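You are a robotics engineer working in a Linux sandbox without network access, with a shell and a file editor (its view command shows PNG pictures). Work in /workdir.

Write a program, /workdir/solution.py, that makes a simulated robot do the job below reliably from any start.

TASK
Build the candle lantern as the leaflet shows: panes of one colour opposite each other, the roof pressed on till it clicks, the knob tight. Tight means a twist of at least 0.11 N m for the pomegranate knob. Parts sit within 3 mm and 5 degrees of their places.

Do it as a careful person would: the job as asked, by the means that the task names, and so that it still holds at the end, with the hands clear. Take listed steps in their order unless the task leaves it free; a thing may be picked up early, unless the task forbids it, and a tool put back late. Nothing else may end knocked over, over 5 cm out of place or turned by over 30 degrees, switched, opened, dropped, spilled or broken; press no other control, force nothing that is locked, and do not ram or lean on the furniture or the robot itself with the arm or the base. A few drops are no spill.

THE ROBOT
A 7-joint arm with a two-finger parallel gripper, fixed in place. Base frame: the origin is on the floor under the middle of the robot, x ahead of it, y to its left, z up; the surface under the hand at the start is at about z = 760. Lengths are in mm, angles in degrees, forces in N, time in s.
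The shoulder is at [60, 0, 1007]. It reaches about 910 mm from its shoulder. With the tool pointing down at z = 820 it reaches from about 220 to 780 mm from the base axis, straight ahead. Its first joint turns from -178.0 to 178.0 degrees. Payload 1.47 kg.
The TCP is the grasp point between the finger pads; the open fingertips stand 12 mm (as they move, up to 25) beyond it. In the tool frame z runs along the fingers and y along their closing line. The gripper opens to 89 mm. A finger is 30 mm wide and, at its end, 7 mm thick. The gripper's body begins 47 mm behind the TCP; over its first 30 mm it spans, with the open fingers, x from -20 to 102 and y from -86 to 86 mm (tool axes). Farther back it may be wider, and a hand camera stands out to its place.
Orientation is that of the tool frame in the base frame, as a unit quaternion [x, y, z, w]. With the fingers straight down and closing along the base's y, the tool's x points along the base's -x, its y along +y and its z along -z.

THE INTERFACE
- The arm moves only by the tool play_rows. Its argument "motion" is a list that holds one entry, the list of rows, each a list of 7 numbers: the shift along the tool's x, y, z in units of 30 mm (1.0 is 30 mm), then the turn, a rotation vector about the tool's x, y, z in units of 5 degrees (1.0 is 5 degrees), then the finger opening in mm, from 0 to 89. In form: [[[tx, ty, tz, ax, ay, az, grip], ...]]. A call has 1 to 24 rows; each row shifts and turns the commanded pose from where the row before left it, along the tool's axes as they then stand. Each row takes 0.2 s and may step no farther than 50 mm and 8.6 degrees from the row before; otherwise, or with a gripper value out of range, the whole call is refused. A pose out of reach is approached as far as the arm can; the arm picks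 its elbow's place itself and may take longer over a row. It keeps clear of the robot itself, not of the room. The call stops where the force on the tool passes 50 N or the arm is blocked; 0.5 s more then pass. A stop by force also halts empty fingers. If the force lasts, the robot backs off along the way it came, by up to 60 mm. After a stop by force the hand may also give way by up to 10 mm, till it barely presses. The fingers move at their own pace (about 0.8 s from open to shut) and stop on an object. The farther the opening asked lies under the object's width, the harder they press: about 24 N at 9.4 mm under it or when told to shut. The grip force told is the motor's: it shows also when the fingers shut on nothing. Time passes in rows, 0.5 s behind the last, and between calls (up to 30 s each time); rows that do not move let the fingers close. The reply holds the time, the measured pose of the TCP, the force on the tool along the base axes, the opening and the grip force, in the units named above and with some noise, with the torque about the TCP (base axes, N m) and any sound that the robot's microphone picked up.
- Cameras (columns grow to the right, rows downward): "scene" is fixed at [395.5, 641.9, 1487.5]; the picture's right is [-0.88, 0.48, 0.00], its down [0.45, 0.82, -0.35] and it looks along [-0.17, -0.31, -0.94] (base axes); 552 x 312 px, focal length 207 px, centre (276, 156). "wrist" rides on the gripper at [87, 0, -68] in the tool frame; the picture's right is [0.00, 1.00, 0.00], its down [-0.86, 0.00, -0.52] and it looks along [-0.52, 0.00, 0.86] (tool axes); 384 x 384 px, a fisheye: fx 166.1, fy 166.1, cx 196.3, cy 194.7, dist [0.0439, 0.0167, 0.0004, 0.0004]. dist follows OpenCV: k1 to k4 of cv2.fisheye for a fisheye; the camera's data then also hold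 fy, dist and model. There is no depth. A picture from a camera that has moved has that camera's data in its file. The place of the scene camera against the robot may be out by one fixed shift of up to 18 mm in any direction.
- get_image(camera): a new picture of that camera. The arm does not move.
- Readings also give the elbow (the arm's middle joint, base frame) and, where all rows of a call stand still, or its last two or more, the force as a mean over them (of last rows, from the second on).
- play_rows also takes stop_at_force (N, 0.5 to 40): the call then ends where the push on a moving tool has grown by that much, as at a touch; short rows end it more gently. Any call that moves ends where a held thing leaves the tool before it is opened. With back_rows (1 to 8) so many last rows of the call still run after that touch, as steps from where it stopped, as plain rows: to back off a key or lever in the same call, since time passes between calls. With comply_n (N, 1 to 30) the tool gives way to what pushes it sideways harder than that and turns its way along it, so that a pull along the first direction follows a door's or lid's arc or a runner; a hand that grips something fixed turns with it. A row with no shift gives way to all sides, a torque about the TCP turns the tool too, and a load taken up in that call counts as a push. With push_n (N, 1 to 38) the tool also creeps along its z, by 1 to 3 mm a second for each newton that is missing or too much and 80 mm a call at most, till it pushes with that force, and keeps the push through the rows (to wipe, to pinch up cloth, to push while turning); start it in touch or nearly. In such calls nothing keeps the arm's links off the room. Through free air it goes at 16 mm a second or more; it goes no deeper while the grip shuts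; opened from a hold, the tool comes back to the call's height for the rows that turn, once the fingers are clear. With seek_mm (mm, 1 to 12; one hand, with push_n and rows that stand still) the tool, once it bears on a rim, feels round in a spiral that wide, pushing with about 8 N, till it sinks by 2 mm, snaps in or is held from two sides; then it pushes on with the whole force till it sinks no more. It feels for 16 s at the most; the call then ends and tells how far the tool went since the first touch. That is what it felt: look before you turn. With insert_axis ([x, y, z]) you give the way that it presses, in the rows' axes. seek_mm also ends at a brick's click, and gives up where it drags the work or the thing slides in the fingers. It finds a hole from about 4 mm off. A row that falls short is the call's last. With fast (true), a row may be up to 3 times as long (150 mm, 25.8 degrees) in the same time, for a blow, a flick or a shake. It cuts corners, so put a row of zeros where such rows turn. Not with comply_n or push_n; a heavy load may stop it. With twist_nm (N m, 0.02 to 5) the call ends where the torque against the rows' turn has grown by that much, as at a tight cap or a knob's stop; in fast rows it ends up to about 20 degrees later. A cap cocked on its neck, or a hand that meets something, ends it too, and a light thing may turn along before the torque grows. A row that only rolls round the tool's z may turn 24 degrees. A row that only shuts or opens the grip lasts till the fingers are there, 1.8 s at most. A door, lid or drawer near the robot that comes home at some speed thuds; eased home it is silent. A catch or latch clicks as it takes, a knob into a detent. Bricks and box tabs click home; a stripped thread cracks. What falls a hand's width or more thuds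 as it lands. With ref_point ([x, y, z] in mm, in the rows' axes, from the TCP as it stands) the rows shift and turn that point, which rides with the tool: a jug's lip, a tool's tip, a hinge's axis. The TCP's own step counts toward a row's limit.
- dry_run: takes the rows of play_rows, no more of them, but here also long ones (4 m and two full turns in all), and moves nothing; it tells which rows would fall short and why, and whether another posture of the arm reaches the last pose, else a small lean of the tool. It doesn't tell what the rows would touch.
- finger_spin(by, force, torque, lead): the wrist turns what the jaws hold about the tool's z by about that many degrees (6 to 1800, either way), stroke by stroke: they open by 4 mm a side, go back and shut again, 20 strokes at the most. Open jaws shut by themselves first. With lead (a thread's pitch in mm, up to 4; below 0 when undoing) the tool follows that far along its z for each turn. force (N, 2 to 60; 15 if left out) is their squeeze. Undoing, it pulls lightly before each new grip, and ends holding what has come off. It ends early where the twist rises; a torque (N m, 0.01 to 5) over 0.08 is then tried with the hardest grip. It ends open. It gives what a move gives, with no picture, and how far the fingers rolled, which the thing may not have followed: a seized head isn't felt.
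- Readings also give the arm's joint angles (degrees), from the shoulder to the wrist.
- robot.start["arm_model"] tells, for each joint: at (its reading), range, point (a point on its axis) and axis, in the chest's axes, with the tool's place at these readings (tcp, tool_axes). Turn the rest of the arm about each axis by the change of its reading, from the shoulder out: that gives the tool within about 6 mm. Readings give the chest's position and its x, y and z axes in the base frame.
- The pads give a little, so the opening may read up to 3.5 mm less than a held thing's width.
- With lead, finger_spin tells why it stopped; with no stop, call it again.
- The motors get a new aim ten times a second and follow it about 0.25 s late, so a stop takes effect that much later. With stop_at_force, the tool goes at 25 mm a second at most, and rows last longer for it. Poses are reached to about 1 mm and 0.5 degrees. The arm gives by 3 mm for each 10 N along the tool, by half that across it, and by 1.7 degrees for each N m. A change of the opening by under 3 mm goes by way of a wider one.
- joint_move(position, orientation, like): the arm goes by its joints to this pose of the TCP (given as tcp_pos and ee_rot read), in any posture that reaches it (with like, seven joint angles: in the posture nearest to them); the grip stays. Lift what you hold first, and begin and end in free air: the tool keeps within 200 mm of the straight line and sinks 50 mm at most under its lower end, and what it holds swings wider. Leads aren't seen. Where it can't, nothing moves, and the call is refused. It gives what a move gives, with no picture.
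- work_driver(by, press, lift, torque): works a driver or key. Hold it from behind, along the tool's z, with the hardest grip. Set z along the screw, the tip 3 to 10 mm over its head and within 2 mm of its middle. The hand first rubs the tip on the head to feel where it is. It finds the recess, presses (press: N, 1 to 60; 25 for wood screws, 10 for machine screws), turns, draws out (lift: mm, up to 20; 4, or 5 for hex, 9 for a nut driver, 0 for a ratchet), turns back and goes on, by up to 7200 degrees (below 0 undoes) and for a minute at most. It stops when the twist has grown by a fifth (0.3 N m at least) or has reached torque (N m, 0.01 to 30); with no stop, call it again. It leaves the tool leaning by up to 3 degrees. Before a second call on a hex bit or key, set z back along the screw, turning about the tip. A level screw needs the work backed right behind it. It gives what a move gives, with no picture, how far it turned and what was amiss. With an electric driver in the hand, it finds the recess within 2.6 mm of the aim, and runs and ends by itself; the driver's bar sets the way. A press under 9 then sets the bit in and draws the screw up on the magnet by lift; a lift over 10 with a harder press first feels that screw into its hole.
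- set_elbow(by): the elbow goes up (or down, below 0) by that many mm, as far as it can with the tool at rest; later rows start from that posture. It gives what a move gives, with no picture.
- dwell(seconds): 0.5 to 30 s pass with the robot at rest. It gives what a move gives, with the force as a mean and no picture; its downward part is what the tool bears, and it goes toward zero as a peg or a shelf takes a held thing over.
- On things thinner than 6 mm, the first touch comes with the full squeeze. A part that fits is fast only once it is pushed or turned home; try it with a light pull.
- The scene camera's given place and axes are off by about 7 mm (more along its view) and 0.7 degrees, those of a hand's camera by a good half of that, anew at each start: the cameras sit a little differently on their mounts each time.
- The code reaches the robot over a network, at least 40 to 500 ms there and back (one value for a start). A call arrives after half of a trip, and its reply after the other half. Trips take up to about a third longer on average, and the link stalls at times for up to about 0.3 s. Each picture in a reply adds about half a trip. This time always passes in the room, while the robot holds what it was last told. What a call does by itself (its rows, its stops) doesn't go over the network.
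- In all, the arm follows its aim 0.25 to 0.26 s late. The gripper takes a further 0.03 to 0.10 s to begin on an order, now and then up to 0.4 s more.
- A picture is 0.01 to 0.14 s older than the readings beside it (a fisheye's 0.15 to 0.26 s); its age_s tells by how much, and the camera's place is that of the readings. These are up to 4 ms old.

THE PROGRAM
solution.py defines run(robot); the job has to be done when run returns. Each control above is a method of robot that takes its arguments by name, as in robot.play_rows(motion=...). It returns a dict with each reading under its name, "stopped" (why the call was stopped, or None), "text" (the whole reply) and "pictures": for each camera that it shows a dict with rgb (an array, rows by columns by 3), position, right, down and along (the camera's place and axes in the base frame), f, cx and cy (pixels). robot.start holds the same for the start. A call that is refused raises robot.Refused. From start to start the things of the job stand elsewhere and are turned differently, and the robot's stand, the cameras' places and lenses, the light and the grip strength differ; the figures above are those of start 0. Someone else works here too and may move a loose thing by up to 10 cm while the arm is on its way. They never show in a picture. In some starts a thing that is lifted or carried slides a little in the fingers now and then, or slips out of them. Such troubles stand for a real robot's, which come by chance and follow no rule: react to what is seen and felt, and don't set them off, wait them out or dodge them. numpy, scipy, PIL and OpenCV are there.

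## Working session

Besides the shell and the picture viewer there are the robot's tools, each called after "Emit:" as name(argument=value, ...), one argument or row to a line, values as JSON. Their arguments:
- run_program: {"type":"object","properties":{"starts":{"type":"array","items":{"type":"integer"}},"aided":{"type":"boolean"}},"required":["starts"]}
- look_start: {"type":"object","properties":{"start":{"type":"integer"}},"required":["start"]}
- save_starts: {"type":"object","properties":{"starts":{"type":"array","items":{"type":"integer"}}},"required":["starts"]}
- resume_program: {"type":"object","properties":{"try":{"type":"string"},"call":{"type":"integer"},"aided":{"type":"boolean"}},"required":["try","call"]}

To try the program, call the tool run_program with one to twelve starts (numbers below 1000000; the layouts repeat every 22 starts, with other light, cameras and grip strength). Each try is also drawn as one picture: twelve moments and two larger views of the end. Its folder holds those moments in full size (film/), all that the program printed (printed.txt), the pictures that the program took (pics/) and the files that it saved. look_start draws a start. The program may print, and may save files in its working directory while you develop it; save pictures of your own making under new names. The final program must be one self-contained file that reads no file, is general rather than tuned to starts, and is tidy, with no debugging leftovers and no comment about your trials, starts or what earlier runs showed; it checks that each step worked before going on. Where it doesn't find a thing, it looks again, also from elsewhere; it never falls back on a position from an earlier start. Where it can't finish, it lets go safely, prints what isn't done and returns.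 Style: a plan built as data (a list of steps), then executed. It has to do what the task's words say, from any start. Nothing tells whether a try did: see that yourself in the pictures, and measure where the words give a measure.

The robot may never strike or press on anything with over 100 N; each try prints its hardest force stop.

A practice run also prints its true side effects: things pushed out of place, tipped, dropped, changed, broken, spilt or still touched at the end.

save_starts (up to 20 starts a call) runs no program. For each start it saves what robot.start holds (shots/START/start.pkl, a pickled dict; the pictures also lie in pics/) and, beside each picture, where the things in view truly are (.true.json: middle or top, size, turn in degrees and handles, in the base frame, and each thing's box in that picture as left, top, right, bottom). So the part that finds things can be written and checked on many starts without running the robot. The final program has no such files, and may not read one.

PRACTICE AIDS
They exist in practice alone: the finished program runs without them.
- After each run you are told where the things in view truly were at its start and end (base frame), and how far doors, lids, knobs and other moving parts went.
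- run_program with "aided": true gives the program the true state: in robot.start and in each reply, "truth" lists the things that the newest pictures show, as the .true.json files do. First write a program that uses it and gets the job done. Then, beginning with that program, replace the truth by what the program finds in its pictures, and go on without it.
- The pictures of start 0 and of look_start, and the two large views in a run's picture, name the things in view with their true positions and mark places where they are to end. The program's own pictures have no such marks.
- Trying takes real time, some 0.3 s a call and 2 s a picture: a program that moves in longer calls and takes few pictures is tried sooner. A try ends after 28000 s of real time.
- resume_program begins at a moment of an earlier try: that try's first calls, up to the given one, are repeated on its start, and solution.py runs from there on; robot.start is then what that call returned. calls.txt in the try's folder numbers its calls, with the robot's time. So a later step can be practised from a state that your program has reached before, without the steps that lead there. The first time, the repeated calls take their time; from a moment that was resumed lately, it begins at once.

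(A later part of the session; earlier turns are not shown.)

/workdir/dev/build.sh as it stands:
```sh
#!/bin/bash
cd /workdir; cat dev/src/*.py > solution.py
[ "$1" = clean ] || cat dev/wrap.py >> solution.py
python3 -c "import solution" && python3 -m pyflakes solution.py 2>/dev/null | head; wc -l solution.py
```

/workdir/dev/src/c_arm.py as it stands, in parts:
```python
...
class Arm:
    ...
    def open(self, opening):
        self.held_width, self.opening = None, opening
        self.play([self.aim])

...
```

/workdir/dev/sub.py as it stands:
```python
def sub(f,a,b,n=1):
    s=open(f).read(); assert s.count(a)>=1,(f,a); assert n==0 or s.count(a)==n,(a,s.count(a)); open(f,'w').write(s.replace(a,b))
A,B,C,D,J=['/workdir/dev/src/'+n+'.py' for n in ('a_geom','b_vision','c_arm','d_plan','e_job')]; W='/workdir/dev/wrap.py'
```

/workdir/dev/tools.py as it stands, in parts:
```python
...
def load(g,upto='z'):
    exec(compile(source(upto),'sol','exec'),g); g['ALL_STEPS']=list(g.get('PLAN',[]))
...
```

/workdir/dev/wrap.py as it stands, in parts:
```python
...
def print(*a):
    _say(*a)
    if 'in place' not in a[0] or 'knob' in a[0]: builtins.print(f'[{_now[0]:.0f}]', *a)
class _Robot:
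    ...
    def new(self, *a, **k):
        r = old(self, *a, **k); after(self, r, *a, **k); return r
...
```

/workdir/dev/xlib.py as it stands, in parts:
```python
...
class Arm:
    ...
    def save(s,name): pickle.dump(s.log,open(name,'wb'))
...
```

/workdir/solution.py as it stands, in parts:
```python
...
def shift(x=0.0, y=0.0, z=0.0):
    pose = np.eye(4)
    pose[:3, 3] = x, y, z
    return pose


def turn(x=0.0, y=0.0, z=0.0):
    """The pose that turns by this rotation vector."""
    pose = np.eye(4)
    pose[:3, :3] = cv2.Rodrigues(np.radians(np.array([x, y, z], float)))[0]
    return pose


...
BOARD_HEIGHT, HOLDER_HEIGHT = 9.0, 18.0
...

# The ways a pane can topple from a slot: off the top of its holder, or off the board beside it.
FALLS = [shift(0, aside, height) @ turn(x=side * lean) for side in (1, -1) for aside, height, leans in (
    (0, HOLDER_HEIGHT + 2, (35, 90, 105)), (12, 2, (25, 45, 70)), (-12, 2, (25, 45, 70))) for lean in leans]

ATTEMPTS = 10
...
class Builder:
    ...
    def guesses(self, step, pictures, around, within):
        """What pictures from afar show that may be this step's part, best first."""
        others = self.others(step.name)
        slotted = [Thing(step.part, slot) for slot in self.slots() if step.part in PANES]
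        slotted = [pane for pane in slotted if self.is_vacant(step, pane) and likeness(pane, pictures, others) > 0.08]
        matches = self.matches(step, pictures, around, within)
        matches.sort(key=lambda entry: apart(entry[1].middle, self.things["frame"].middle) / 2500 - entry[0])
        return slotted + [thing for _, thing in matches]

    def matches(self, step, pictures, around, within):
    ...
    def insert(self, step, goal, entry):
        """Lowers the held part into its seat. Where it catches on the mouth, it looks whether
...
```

View /workdir/dev/v046.png

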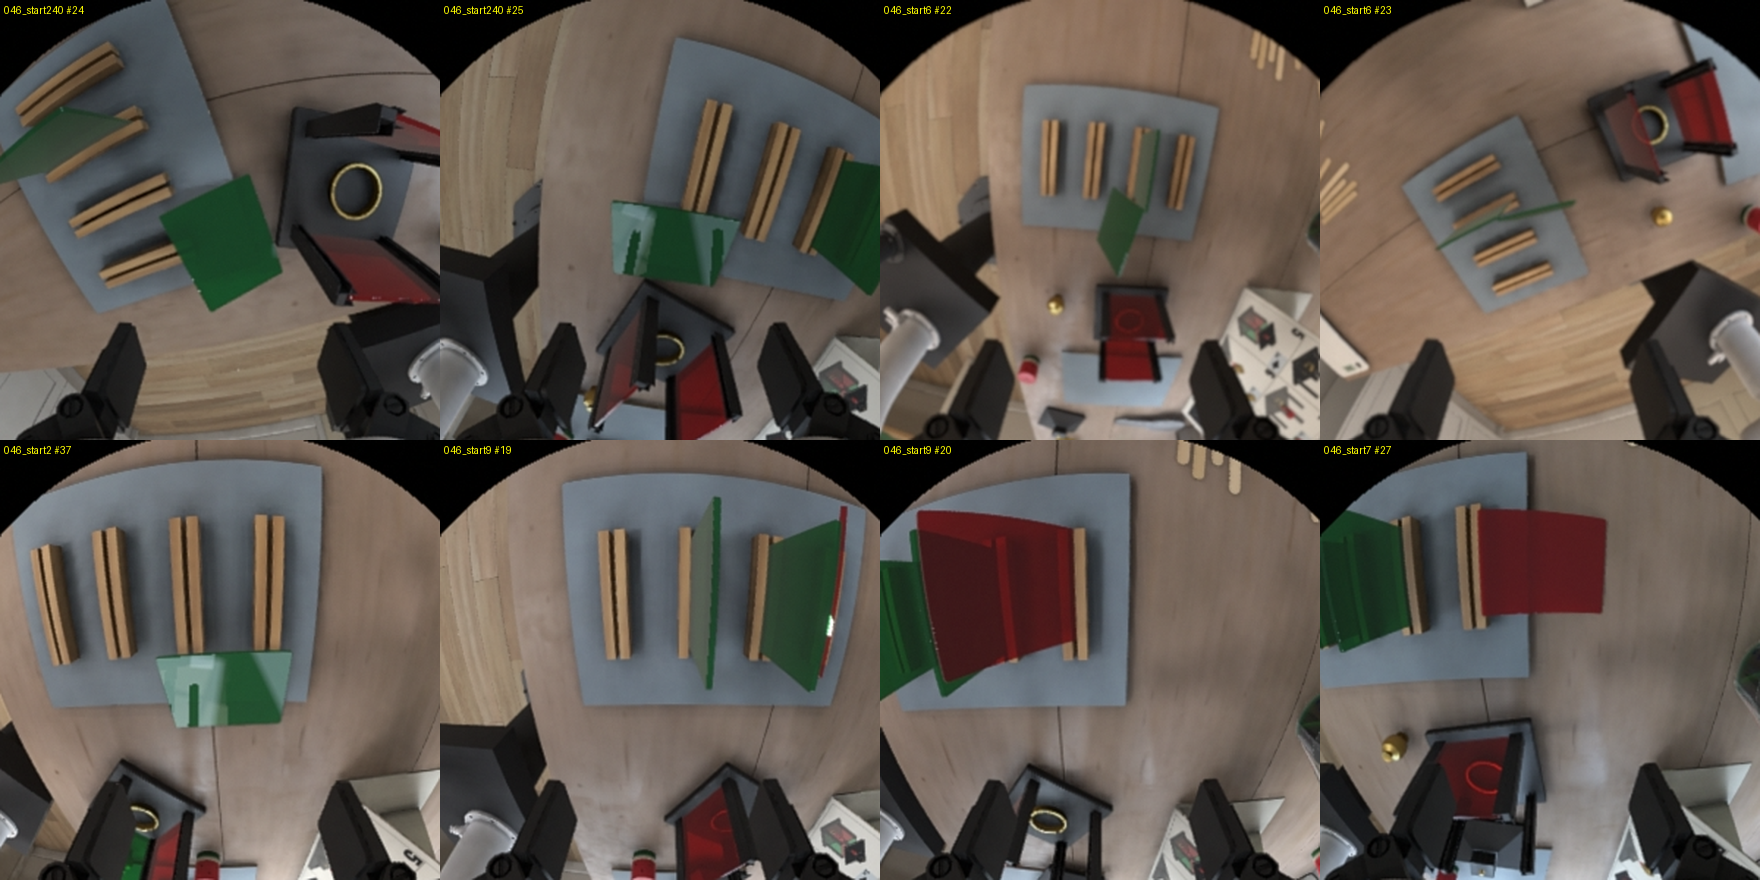

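```bash
cd /workdir && cat > /tmp/e.py <<'EOF'
import sys; sys.path.insert(0,'dev')
from sub import *
sub(J,'''# The ways a pane can topple from a slot: off the top of its holder, or off the board beside it.
FALLS = [shift(0, aside, height) @ turn(x=side * lean) for side in (1, -1) for aside, height, leans in (
    (0, HOLDER_HEIGHT + 2, (35, 90, 105)), (12, 2, (25, 45, 70)), (-12, 2, (25, 45, 70))) for lean in leans]
''','''# The poses, from a slot, of a pane that has toppled: with its foot on the holder, or on the board beside it.
FALLS = [shift(z=HOLDER_HEIGHT + 2) @ turn(x=lean) for lean in (-105, -90, -35, 35, 90, 105)] + [
    shift(0, aside, 2) @ turn(x=lean) for aside in (-12, 12) for lean in (-70, -45, -25, 25, 45, 70)]
''')
sub(J,'''        return slotted + [thing for _, thing in matches]
''','''        found = [thing for _, thing in matches]
        return found + slotted if step.name in self.lost_at else slotted + found
''')
EOF
python3 /tmp/e.py && dev/build.sh clean && diff dev/final_041.py solution.py; awk 'length>120' solution.py | wc -l; cp solution.py dev/final_047.py; md5sum solution.py
```

```text
1538 solution.py
813a814,815
>         if Thing(hand(grip.width), tool).gap(points) < 1:
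>             return np.inf
898a901,902
>     grip_at(56, 8, PANE_WIDTH, FULL_OPENING, slant, swing=(0, 0, 90), cost=2)
>     for slant in (-45, -35, 35, 45)] + [
932a937,940
> # The poses, from a slot, of a pane that has toppled: with its foot on the holder, or on the board beside it.
> FALLS = [shift(z=HOLDER_HEIGHT + 2) @ turn(x=lean) for lean in (-105, -90, -35, 35, 90, 105)] + [
>     shift(0, aside, 2) @ turn(x=lean) for aside in (-12, 12) for lean in (-70, -45, -25, 25, 45, 70)]
> 
1114c1122
<         return all(np.linalg.norm(thing.middle - other.middle) > 40 for other in others if other.shape is step.part)
---
>         return all(thing.gap([other.middle]) > 20 for other in others if other.shape is step.part)
1123c1131,1132
<         return slotted + [thing for _, thing in matches]
---
>         found = [thing for _, thing in matches]
>         return found + slotted if step.name in self.lost_at else slotted + found
1136a1146,1149
>         if part in PANES and step.name in self.lost_at:
>             toppled = [Thing(part, slot @ fall) for slot in self.slots() for fall in FALLS]
>             toppled = distinct([(likeness(guess, pictures, others), guess) for guess in toppled])
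>             found += [settle(guess, pictures, others) for merit, guess in toppled[:3] if merit > 0.2]
1311a1325
>             fillers = self.others(step.name if tilt(thing.pose) > 10 else None)
1313c1327
<                 other.gap([apply(slot, step.part.middle)]) > 20 for other in self.things.values())]
---
>                 other.gap([apply(slot, step.part.middle)]) > 20 for other in fillers)]
0
84e61637cd41125c4991776839c2a616  solution.py
```

Emit:
run_program(
  starts=[252,253,254,255,256,257,258,259,260,261,262,263],
  aided=false,
)

```text
start 252: the program ran to its end; ended at 946 s after 465 calls; force stops 0; side effects: none; picture: runs/047_start252/film.png
truly, at the start (base frame, mm): lantern frame middle [277.0, 343.0, 819.0], turned -43.0 degrees; lantern candle middle [417.0, 121.0, 795.0], turned 176.0 degrees; red glass pane middle [112.0, 478.0, 821.0], turned -36.0 degrees; green glass pane middle [146.0, 525.0, 821.0], turned -36.0 degrees; red glass pane middle [214.0, 619.0, 821.0], turned -36.0 degrees; green glass pane middle [180.0, 572.0, 821.0], turned -36.0 degrees; lantern roof middle [498.0, 297.0, 802.0], turned 5.0 degrees; pomegranate knob middle [334.0, 231.0, 780.0], turned 150.0 degrees; glass pane board middle [163.0, 548.0, 773.0], turned -36.0 degrees; silicone spatula middle [461.0, 808.0, 854.0], turned 118.0 degrees; glass measuring jug middle [479.0, 791.0, 809.0], turned -87.0 degrees; lantern roof board middle [508.0, 207.0, 764.0], turned -48.0 degrees; lantern leaflet middle [672.0, 476.0, 893.0], turned -46.0 degrees
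truly, at the end (base frame, mm): lantern frame middle [277.0, 343.0, 819.0], turned -43.0 degrees; green glass pane middle [310.0, 377.0, 826.0], turned -43.0 degrees; lantern roof middle [277.0, 343.0, 903.0], turned 47.0 degrees; pomegranate knob middle [277.0, 343.0, 949.0], turned -121.0 degrees; glass pane board middle [162.0, 546.0, 773.0], turned -36.0 degrees; lantern roof board middle [508.0, 207.0, 764.0], turned -48.0 degrees
candle: in place
first red pane: in place
second red pane: in place
first green pane: in place
second green pane: in place
roof: in place
knob: in place

start 253: the program ran to its end; ended at 1019 s after 511 calls; force stops 0; side effects: none; picture: runs/047_start253/film.png
truly, at the start (base frame, mm): lantern frame middle [423.0, 246.0, 819.0], turned 0.0 degrees; lantern candle middle [405.0, 22.0, 795.0], turned 99.0 degrees; red glass pane middle [369.0, 454.0, 821.0], turned -74.0 degrees; green glass pane middle [425.0, 470.0, 821.0], turned -74.0 degrees; red glass pane middle [536.0, 501.0, 821.0], turned -74.0 degrees; green glass pane middle [481.0, 485.0, 821.0], turned -74.0 degrees; lantern roof middle [380.0, -106.0, 802.0], turned -87.0 degrees; pomegranate knob middle [390.0, 127.0, 780.0], turned -37.0 degrees; lantern roof board middle [445.0, -40.0, 764.0], turned -90.0 degrees; lantern leaflet middle [753.0, 60.0, 893.0], turned -90.0 degrees
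truly, at the end (base frame, mm): lantern frame middle [423.0, 246.0, 819.0], turned 0.0 degrees; red glass pane middle [423.0, 294.0, 826.0], turned -180.0 degrees; lantern roof middle [423.0, 246.0, 903.0], turned -90.0 degrees; pomegranate knob middle [423.0, 246.0, 949.0], turned 86.0 degrees; glass pane board middle [452.0, 477.0, 773.0], turned -74.0 degrees; lantern roof board middle [445.0, -40.0, 764.0], turned -90.0 degrees; lantern leaflet middle [753.0, 60.0, 893.0], turned -90.0 degrees
candle: in place
first red pane: in place
second red pane: in place
first green pane: in place
second green pane: in place
roof: in place
knob: in place

start 254: the program ran to its end; ended at 878 s after 461 calls; force stops 0; side effects: none; picture: runs/047_start254/film.png
truly, at the start (base frame, mm): lantern frame middle [358.0, 396.0, 819.0], turned -114.0 degrees; lantern candle middle [426.0, 200.0, 790.0], turned -75.0 degrees; red glass pane middle [116.0, 606.0, 821.0], turned -30.0 degrees; green glass pane middle [146.0, 656.0, 821.0], turned -30.0 degrees; red glass pane middle [204.0, 756.0, 821.0], turned -30.0 degrees; green glass pane middle [175.0, 706.0, 821.0], turned -30.0 degrees; lantern roof middle [556.0, 342.0, 802.0], turned 113.0 degrees; pomegranate knob middle [614.0, 212.0, 789.0], turned 83.0 degrees; lantern roof board middle [555.0, 287.0, 764.0], turned -45.0 degrees
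truly, at the end (base frame, mm): lantern frame middle [358.0, 396.0, 819.0], turned -114.0 degrees; lantern roof middle [358.0, 396.0, 903.0], turned 156.0 degrees; pomegranate knob middle [358.0, 396.0, 949.0], turned 119.0 degrees; lantern roof board middle [555.0, 287.0, 764.0], turned -45.0 degrees
candle: in place
first red pane: in place
second red pane: in place
first green pane: in place
second green pane: in place
roof: in place
knob: in place

start 255: the program ran to its end; ended at 826 s after 469 calls; force stops 0; side effects: none; picture: runs/047_start255/film.png
truly, at the start (base frame, mm): lantern frame middle [297.0, 296.0, 819.0], turned -36.0 degrees; lantern candle middle [386.0, 230.0, 786.0], turned 134.0 degrees; red glass pane middle [97.0, 495.0, 821.0], turned -63.0 degrees; green glass pane middle [149.0, 522.0, 821.0], turned -63.0 degrees; red glass pane middle [252.0, 575.0, 821.0], turned -63.0 degrees; green glass pane middle [200.0, 549.0, 821.0], turned -63.0 degrees; lantern roof middle [585.0, 51.0, 799.0], turned 128.0 degrees; pomegranate knob middle [444.0, 274.0, 775.0], turned 18.0 degrees; lantern roof board middle [520.0, 181.0, 764.0], turned -45.0 degrees; glass pane board middle [175.0, 535.0, 773.0], turned -63.0 degrees; lantern leaflet middle [685.0, 492.0, 893.0], turned -38.0 degrees
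truly, at the end (base frame, mm): lantern frame middle [297.0, 296.0, 819.0], turned -36.0 degrees; green glass pane middle [270.0, 257.0, 826.0], turned 144.0 degrees; red glass pane middle [335.0, 268.0, 826.0], turned -126.0 degrees; lantern roof middle [297.0, 296.0, 903.0], turned -126.0 degrees; pomegranate knob middle [297.0, 296.0, 949.0], turned -119.0 degrees; lantern roof board middle [520.0, 181.0, 764.0], turned -45.0 degrees; glass pane board middle [174.0, 535.0, 773.0], turned -63.0 degrees
candle: in place
first red pane: in place
second red pane: in place
first green pane: in place
second green pane: in place
roof: the hand met something above the roof
roof: in place
knob: in place

start 256: the program ran to its end; ended at 742 s after 405 calls; force stops 0; side effects: none; picture: runs/047_start256/film.png
truly, at the start (base frame, mm): lantern frame middle [349.0, 503.0, 819.0], turned 36.0 degrees; lantern candle middle [438.0, 393.0, 795.0], turned -24.0 degrees; red glass pane middle [-13.0, 663.0, 821.0], turned -64.0 degrees; green glass pane middle [39.0, 689.0, 821.0], turned -64.0 degrees; red glass pane middle [143.0, 740.0, 821.0], turned -64.0 degrees; green glass pane middle [91.0, 715.0, 821.0], turned -64.0 degrees; lantern roof middle [216.0, 403.0, 793.0], turned -45.0 degrees; pomegranate knob middle [479.0, 146.0, 780.0], turned -51.0 degrees; glass pane board middle [65.0, 702.0, 773.0], turned -64.0 degrees; lantern roof board middle [441.0, 325.0, 764.0], turned -47.0 degrees
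truly, at the end (base frame, mm): lantern frame middle [349.0, 503.0, 819.0], turned 36.0 degrees; lantern roof middle [349.0, 503.0, 903.0], turned -145.0 degrees; pomegranate knob middle [349.0, 503.0, 949.0], turned -12.0 degrees; lantern roof board middle [441.0, 325.0, 764.0], turned -47.0 degrees; lantern leaflet middle [618.0, 638.0, 893.0], turned -51.0 degrees
truly, parts that move: left hot plate heat dial turns from 210 (shut) to 0 (open) degrees: 210 at the start, 210 to 210 on the way, 210 at the end
candle: in place
first red pane: in place
second red pane: in place
first green pane: in place
second green pane: in place
roof: in place
knob: in place

start 257: the program ran to its end; ended at 1081 s after 549 calls; force stops 0; side effects: none; picture: runs/047_start257/film.png
truly, at the start (base frame, mm): lantern frame middle [277.0, 365.0, 819.0], turned 50.0 degrees; lantern candle middle [325.0, 282.0, 780.0], turned -130.0 degrees; red glass pane middle [115.0, 592.0, 821.0], turned -70.0 degrees; green glass pane middle [170.0, 612.0, 821.0], turned -70.0 degrees; red glass pane middle [279.0, 652.0, 821.0], turned -70.0 degrees; green glass pane middle [224.0, 632.0, 821.0], turned -70.0 degrees; lantern roof middle [531.0, 263.0, 802.0], turned 154.0 degrees; pomegranate knob middle [401.0, 389.0, 780.0], turned 95.0 degrees; glass pane board middle [197.0, 622.0, 773.0], turned -70.0 degrees; lantern roof board middle [528.0, 262.0, 764.0], turned -48.0 degrees
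truly, at the end (base frame, mm): lantern frame middle [277.0, 365.0, 819.0], turned 50.0 degrees; green glass pane middle [247.0, 330.0, 826.0], turned -40.0 degrees; red glass pane middle [313.0, 335.0, 826.0], turned -130.0 degrees; lantern roof middle [277.0, 365.0, 903.0], turned 140.0 degrees; pomegranate knob middle [277.0, 365.0, 949.0], turned 118.0 degrees; glass pane board middle [197.0, 622.0, 773.0], turned -70.0 degrees; lantern roof board middle [528.0, 262.0, 764.0], turned -48.0 degrees
truly, parts that move: left hot plate heat dial turns from 210 (shut) to 0 (open) degrees: 210 at the start, 210 to 210 on the way, 210 at the end
candle: in place
first red pane: in place
second red pane: in place
first green pane: in place
second green pane: in place
roof: in place
knob: in place

start 258: the program ran to its end; ended at 856 s after 485 calls; force stops 0; side effects: none; picture: runs/047_start258/film.png
truly, at the start (base frame, mm): lantern frame middle [417.0, 200.0, 819.0], turned -147.0 degrees; lantern candle middle [296.0, 62.0, 795.0], turned 6.0 degrees; red glass pane middle [359.0, 448.0, 821.0], turned -98.0 degrees; green glass pane middle [416.0, 441.0, 821.0], turned -98.0 degrees; red glass pane middle [531.0, 425.0, 821.0], turned -98.0 degrees; green glass pane middle [474.0, 433.0, 821.0], turned -98.0 degrees; lantern roof middle [475.0, 16.0, 802.0], turned 66.0 degrees; pomegranate knob middle [345.0, -144.0, 775.0], turned 50.0 degrees; lantern roof board middle [424.0, -18.0, 764.0], turned -87.0 degrees; spoon rest middle [625.0, -220.0, 774.0], turned -6.0 degrees
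truly, at the end (base frame, mm): lantern frame middle [417.0, 200.0, 819.0], turned -147.0 degrees; red glass pane middle [392.0, 239.0, 826.0], turned -147.0 degrees; lantern roof middle [417.0, 200.0, 903.0], turned 123.0 degrees; pomegranate knob middle [417.0, 200.0, 949.0], turned -171.0 degrees; lantern roof board middle [424.0, -18.0, 764.0], turned -87.0 degrees; glass pane board middle [445.0, 437.0, 773.0], turned -98.0 degrees
truly, parts that move: left hot plate heat dial turns from 210 (shut) to 0 (open) degrees: 210 at the start, 210 to 210 on the way, 210 at the end
candle: in place
first red pane: in place
second red pane: in place
first green pane: in place
second green pane: in place
roof: in place
knob: in place

start 259: the program ran to its end; ended at 756 s after 423 calls; force stops 0; side effects: none; picture: runs/047_start259/film.png
truly, at the start (base frame, mm): lantern frame middle [499.0, 186.0, 819.0], turned -1.0 degrees; lantern candle middle [293.0, -197.0, 786.0], turned -125.0 degrees; red glass pane middle [364.0, 399.0, 821.0], turned -86.0 degrees; green glass pane middle [422.0, 403.0, 821.0], turned -86.0 degrees; red glass pane middle [537.0, 410.0, 821.0], turned -86.0 degrees; green glass pane middle [480.0, 406.0, 821.0], turned -86.0 degrees; lantern roof middle [374.0, -22.0, 802.0], turned 6.0 degrees; pomegranate knob middle [372.0, 83.0, 780.0], turned 114.0 degrees; lantern roof board middle [483.0, -75.0, 764.0], turned -93.0 degrees; lantern leaflet middle [801.0, 1.0, 893.0], turned -90.0 degrees
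truly, at the end (base frame, mm): lantern frame middle [499.0, 186.0, 819.0], turned -1.0 degrees; red glass pane middle [501.0, 233.0, 826.0], turned 179.0 degrees; green glass pane middle [452.0, 186.0, 826.0], turned -91.0 degrees; lantern roof middle [499.0, 186.0, 903.0], turned -1.0 degrees; pomegranate knob middle [499.0, 186.0, 949.0], turned 137.0 degrees; glass pane board middle [450.0, 405.0, 773.0], turned -86.0 degrees; lantern roof board middle [483.0, -75.0, 764.0], turned -93.0 degrees; lantern leaflet middle [801.0, 1.0, 893.0], turned -90.0 degrees
candle: in place
first red pane: in place
second red pane: in place
first green pane: in place
second green pane: in place
roof: in place
knob: in place

start 260: the program ran to its end; ended at 943 s after 483 calls; force stops 0; side effects: none; picture: runs/047_start260/film.png
truly, at the start (base frame, mm): lantern frame middle [404.0, 437.0, 819.0], turned -37.0 degrees; lantern candle middle [459.0, 300.0, 790.0], turned 150.0 degrees; red glass pane middle [154.0, 528.0, 821.0], turned -38.0 degrees; green glass pane middle [190.0, 574.0, 821.0], turned -38.0 degrees; red glass pane middle [261.0, 666.0, 821.0], turned -38.0 degrees; green glass pane middle [225.0, 620.0, 821.0], turned -38.0 degrees; lantern roof middle [590.0, 74.0, 800.0], turned 179.0 degrees; pomegranate knob middle [322.0, 345.0, 780.0], turned 7.0 degrees; glass pane board middle [207.0, 597.0, 773.0], turned -38.0 degrees
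truly, at the end (base frame, mm): lantern frame middle [404.0, 437.0, 819.0], turned -37.0 degrees; lantern roof middle [404.0, 437.0, 903.0], turned -127.0 degrees; pomegranate knob middle [404.0, 437.0, 949.0], turned 9.0 degrees; glass pane board middle [207.0, 597.0, 773.0], turned -38.0 degrees; lantern leaflet middle [719.0, 533.0, 893.0], turned -39.0 degrees; lantern roof board middle [542.0, 214.0, 764.0], turned -42.0 degrees
candle: in place
first red pane: in place
second red pane: in place
first green pane: in place
second green pane: in place
roof: in place
knob: in place

start 261: the program ran to its end; ended at 827 s after 448 calls; force stops 0; side effects: none; picture: runs/047_start261/film.png
truly, at the start (base frame, mm): lantern frame middle [415.0, 129.0, 819.0], turned -32.0 degrees; lantern candle middle [371.0, -20.0, 795.0], turned -37.0 degrees; red glass pane middle [380.0, 417.0, 821.0], turned -87.0 degrees; green glass pane middle [438.0, 420.0, 821.0], turned -87.0 degrees; red glass pane middle [554.0, 426.0, 821.0], turned -87.0 degrees; green glass pane middle [496.0, 423.0, 821.0], turned -87.0 degrees; lantern roof middle [497.0, -90.0, 802.0], turned -103.0 degrees; pomegranate knob middle [346.0, -170.0, 789.0], turned -107.0 degrees; lantern roof board middle [433.0, -90.0, 764.0], turned -89.0 degrees; spoon rest middle [625.0, -270.0, 774.0], turned -6.0 degrees; lantern leaflet middle [776.0, 14.0, 893.0], turned -86.0 degrees
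truly, at the end (base frame, mm): lantern frame middle [415.0, 129.0, 819.0], turned -32.0 degrees; green glass pane middle [390.0, 89.0, 826.0], turned 149.0 degrees; lantern roof middle [415.0, 129.0, 903.0], turned -31.0 degrees; pomegranate knob middle [415.0, 129.0, 949.0], turned -54.0 degrees; lantern roof board middle [433.0, -90.0, 764.0], turned -89.0 degrees; glass pane board middle [466.0, 421.0, 773.0], turned -87.0 degrees; lantern leaflet middle [776.0, 14.0, 893.0], turned -86.0 degrees
candle: in place
first red pane: in place
second red pane: in place
first green pane: in place
second green pane: in place
roof: in place
knob: in place

start 262: the program ran to its end; ended at 744 s after 418 calls; force stops 0; side effects: none; picture: runs/047_start262/film.png
truly, at the start (base frame, mm): lantern frame middle [417.0, 212.0, 819.0], turned 71.0 degrees; lantern candle middle [282.0, -119.0, 790.0], turned 149.0 degrees; red glass pane middle [399.0, 411.0, 821.0], turned -86.0 degrees; green glass pane middle [457.0, 415.0, 821.0], turned -86.0 degrees; red glass pane middle [572.0, 423.0, 821.0], turned -86.0 degrees; green glass pane middle [515.0, 419.0, 821.0], turned -86.0 degrees; lantern roof middle [389.0, -171.0, 799.0], turned 179.0 degrees; pomegranate knob middle [343.0, 74.0, 780.0], turned 58.0 degrees; lantern roof board middle [432.0, -42.0, 764.0], turned -90.0 degrees; lantern leaflet middle [771.0, 69.0, 893.0], turned -84.0 degrees; spoon rest middle [625.0, -220.0, 774.0], turned -6.0 degrees
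truly, at the end (base frame, mm): lantern frame middle [416.0, 213.0, 819.0], turned 71.0 degrees; red glass pane middle [372.0, 228.0, 826.0], turned -109.0 degrees; green glass pane middle [431.0, 257.0, 826.0], turned 161.0 degrees; lantern roof middle [416.0, 213.0, 903.0], turned -109.0 degrees; pomegranate knob middle [416.0, 213.0, 949.0], turned 44.0 degrees; glass pane board middle [485.0, 417.0, 773.0], turned -86.0 degrees; lantern roof board middle [432.0, -42.0, 764.0], turned -90.0 degrees; lantern leaflet middle [771.0, 69.0, 893.0], turned -84.0 degrees
candle: in place
first red pane: in place
second red pane: in place
first green pane: in place
second green pane: in place
roof: in place
knob: in place

start 263: the program ran to its end; ended at 893 s after 411 calls; force stops 0; side effects: none; picture: runs/047_start263/film.png
truly, at the start (base frame, mm): lantern frame middle [316.0, 447.0, 819.0], turned -124.0 degrees; lantern candle middle [218.0, 354.0, 786.0], turned 158.0 degrees; red glass pane middle [121.0, 532.0, 821.0], turned -45.0 degrees; green glass pane middle [161.0, 573.0, 821.0], turned -45.0 degrees; red glass pane middle [243.0, 656.0, 821.0], turned -45.0 degrees; green glass pane middle [202.0, 615.0, 821.0], turned -45.0 degrees; lantern roof middle [531.0, 311.0, 802.0], turned -136.0 degrees; pomegranate knob middle [332.0, 300.0, 780.0], turned -111.0 degrees
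truly, at the end (base frame, mm): lantern frame middle [316.0, 447.0, 819.0], turned -124.0 degrees; lantern roof middle [316.0, 447.0, 903.0], turned -124.0 degrees; pomegranate knob middle [316.0, 447.0, 949.0], turned 31.0 degrees; glass pane board middle [181.0, 593.0, 773.0], turned -44.0 degrees; lantern roof board middle [510.0, 246.0, 764.0], turned -47.0 degrees; lantern leaflet middle [659.0, 538.0, 893.0], turned -45.0 degrees
candle: in place
first red pane: in place
second red pane: in place
first green pane: in place
second green pane: in place
roof: in place
knob: in place
```

```bash
cd /workdir && python3 dev/inside.py 047 dev/in_047.png '{"252":[277,343],"253":[423,246],"254":[358,396],"255":[297,296],"256":[349,503],"257":[277,365],"258":[417,200],"259":[499,186],"260":[404,437],"261":[415,129],"262":[416,213],"263":[316,447]}'; python3 - <<'EOF'
import glob,json,numpy as np
from PIL import Image, ImageDraw
fs=[f for f in sorted(glob.glob('runs/047_start255/pics/*wrist.json')) if np.hypot(*(np.array(json.load(open(f))['position'][:2])-(585,51)))<190 and int(f.split('/')[-1][:3])>100]
print(fs)
sheet=Image.new('RGB',(4*384,384*((len(fs)+3)//4)))
for i,f in enumerate(fs):
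    im=Image.open(f[:-4]+'png').convert('RGB'); ImageDraw.Draw(im).text((4,4),f[-14:-11]+str(json.load(open(f))['position']),fill='yellow'); sheet.paste(im,(384*(i%4),384*(i//4)))
sheet.save('dev/v255.png')
EOF
```

```text
['runs/047_start255/pics/275_wrist.json', 'runs/047_start255/pics/280_wrist.json', 'runs/047_start255/pics/293_wrist.json', 'runs/047_start255/pics/297_wrist.json', 'runs/047_start255/pics/301_wrist.json', 'runs/047_start255/pics/305_wrist.json', 'runs/047_start255/pics/363_wrist.json', 'runs/047_start255/pics/377_wrist.json', 'runs/047_start255/pics/380_wrist.json']
```

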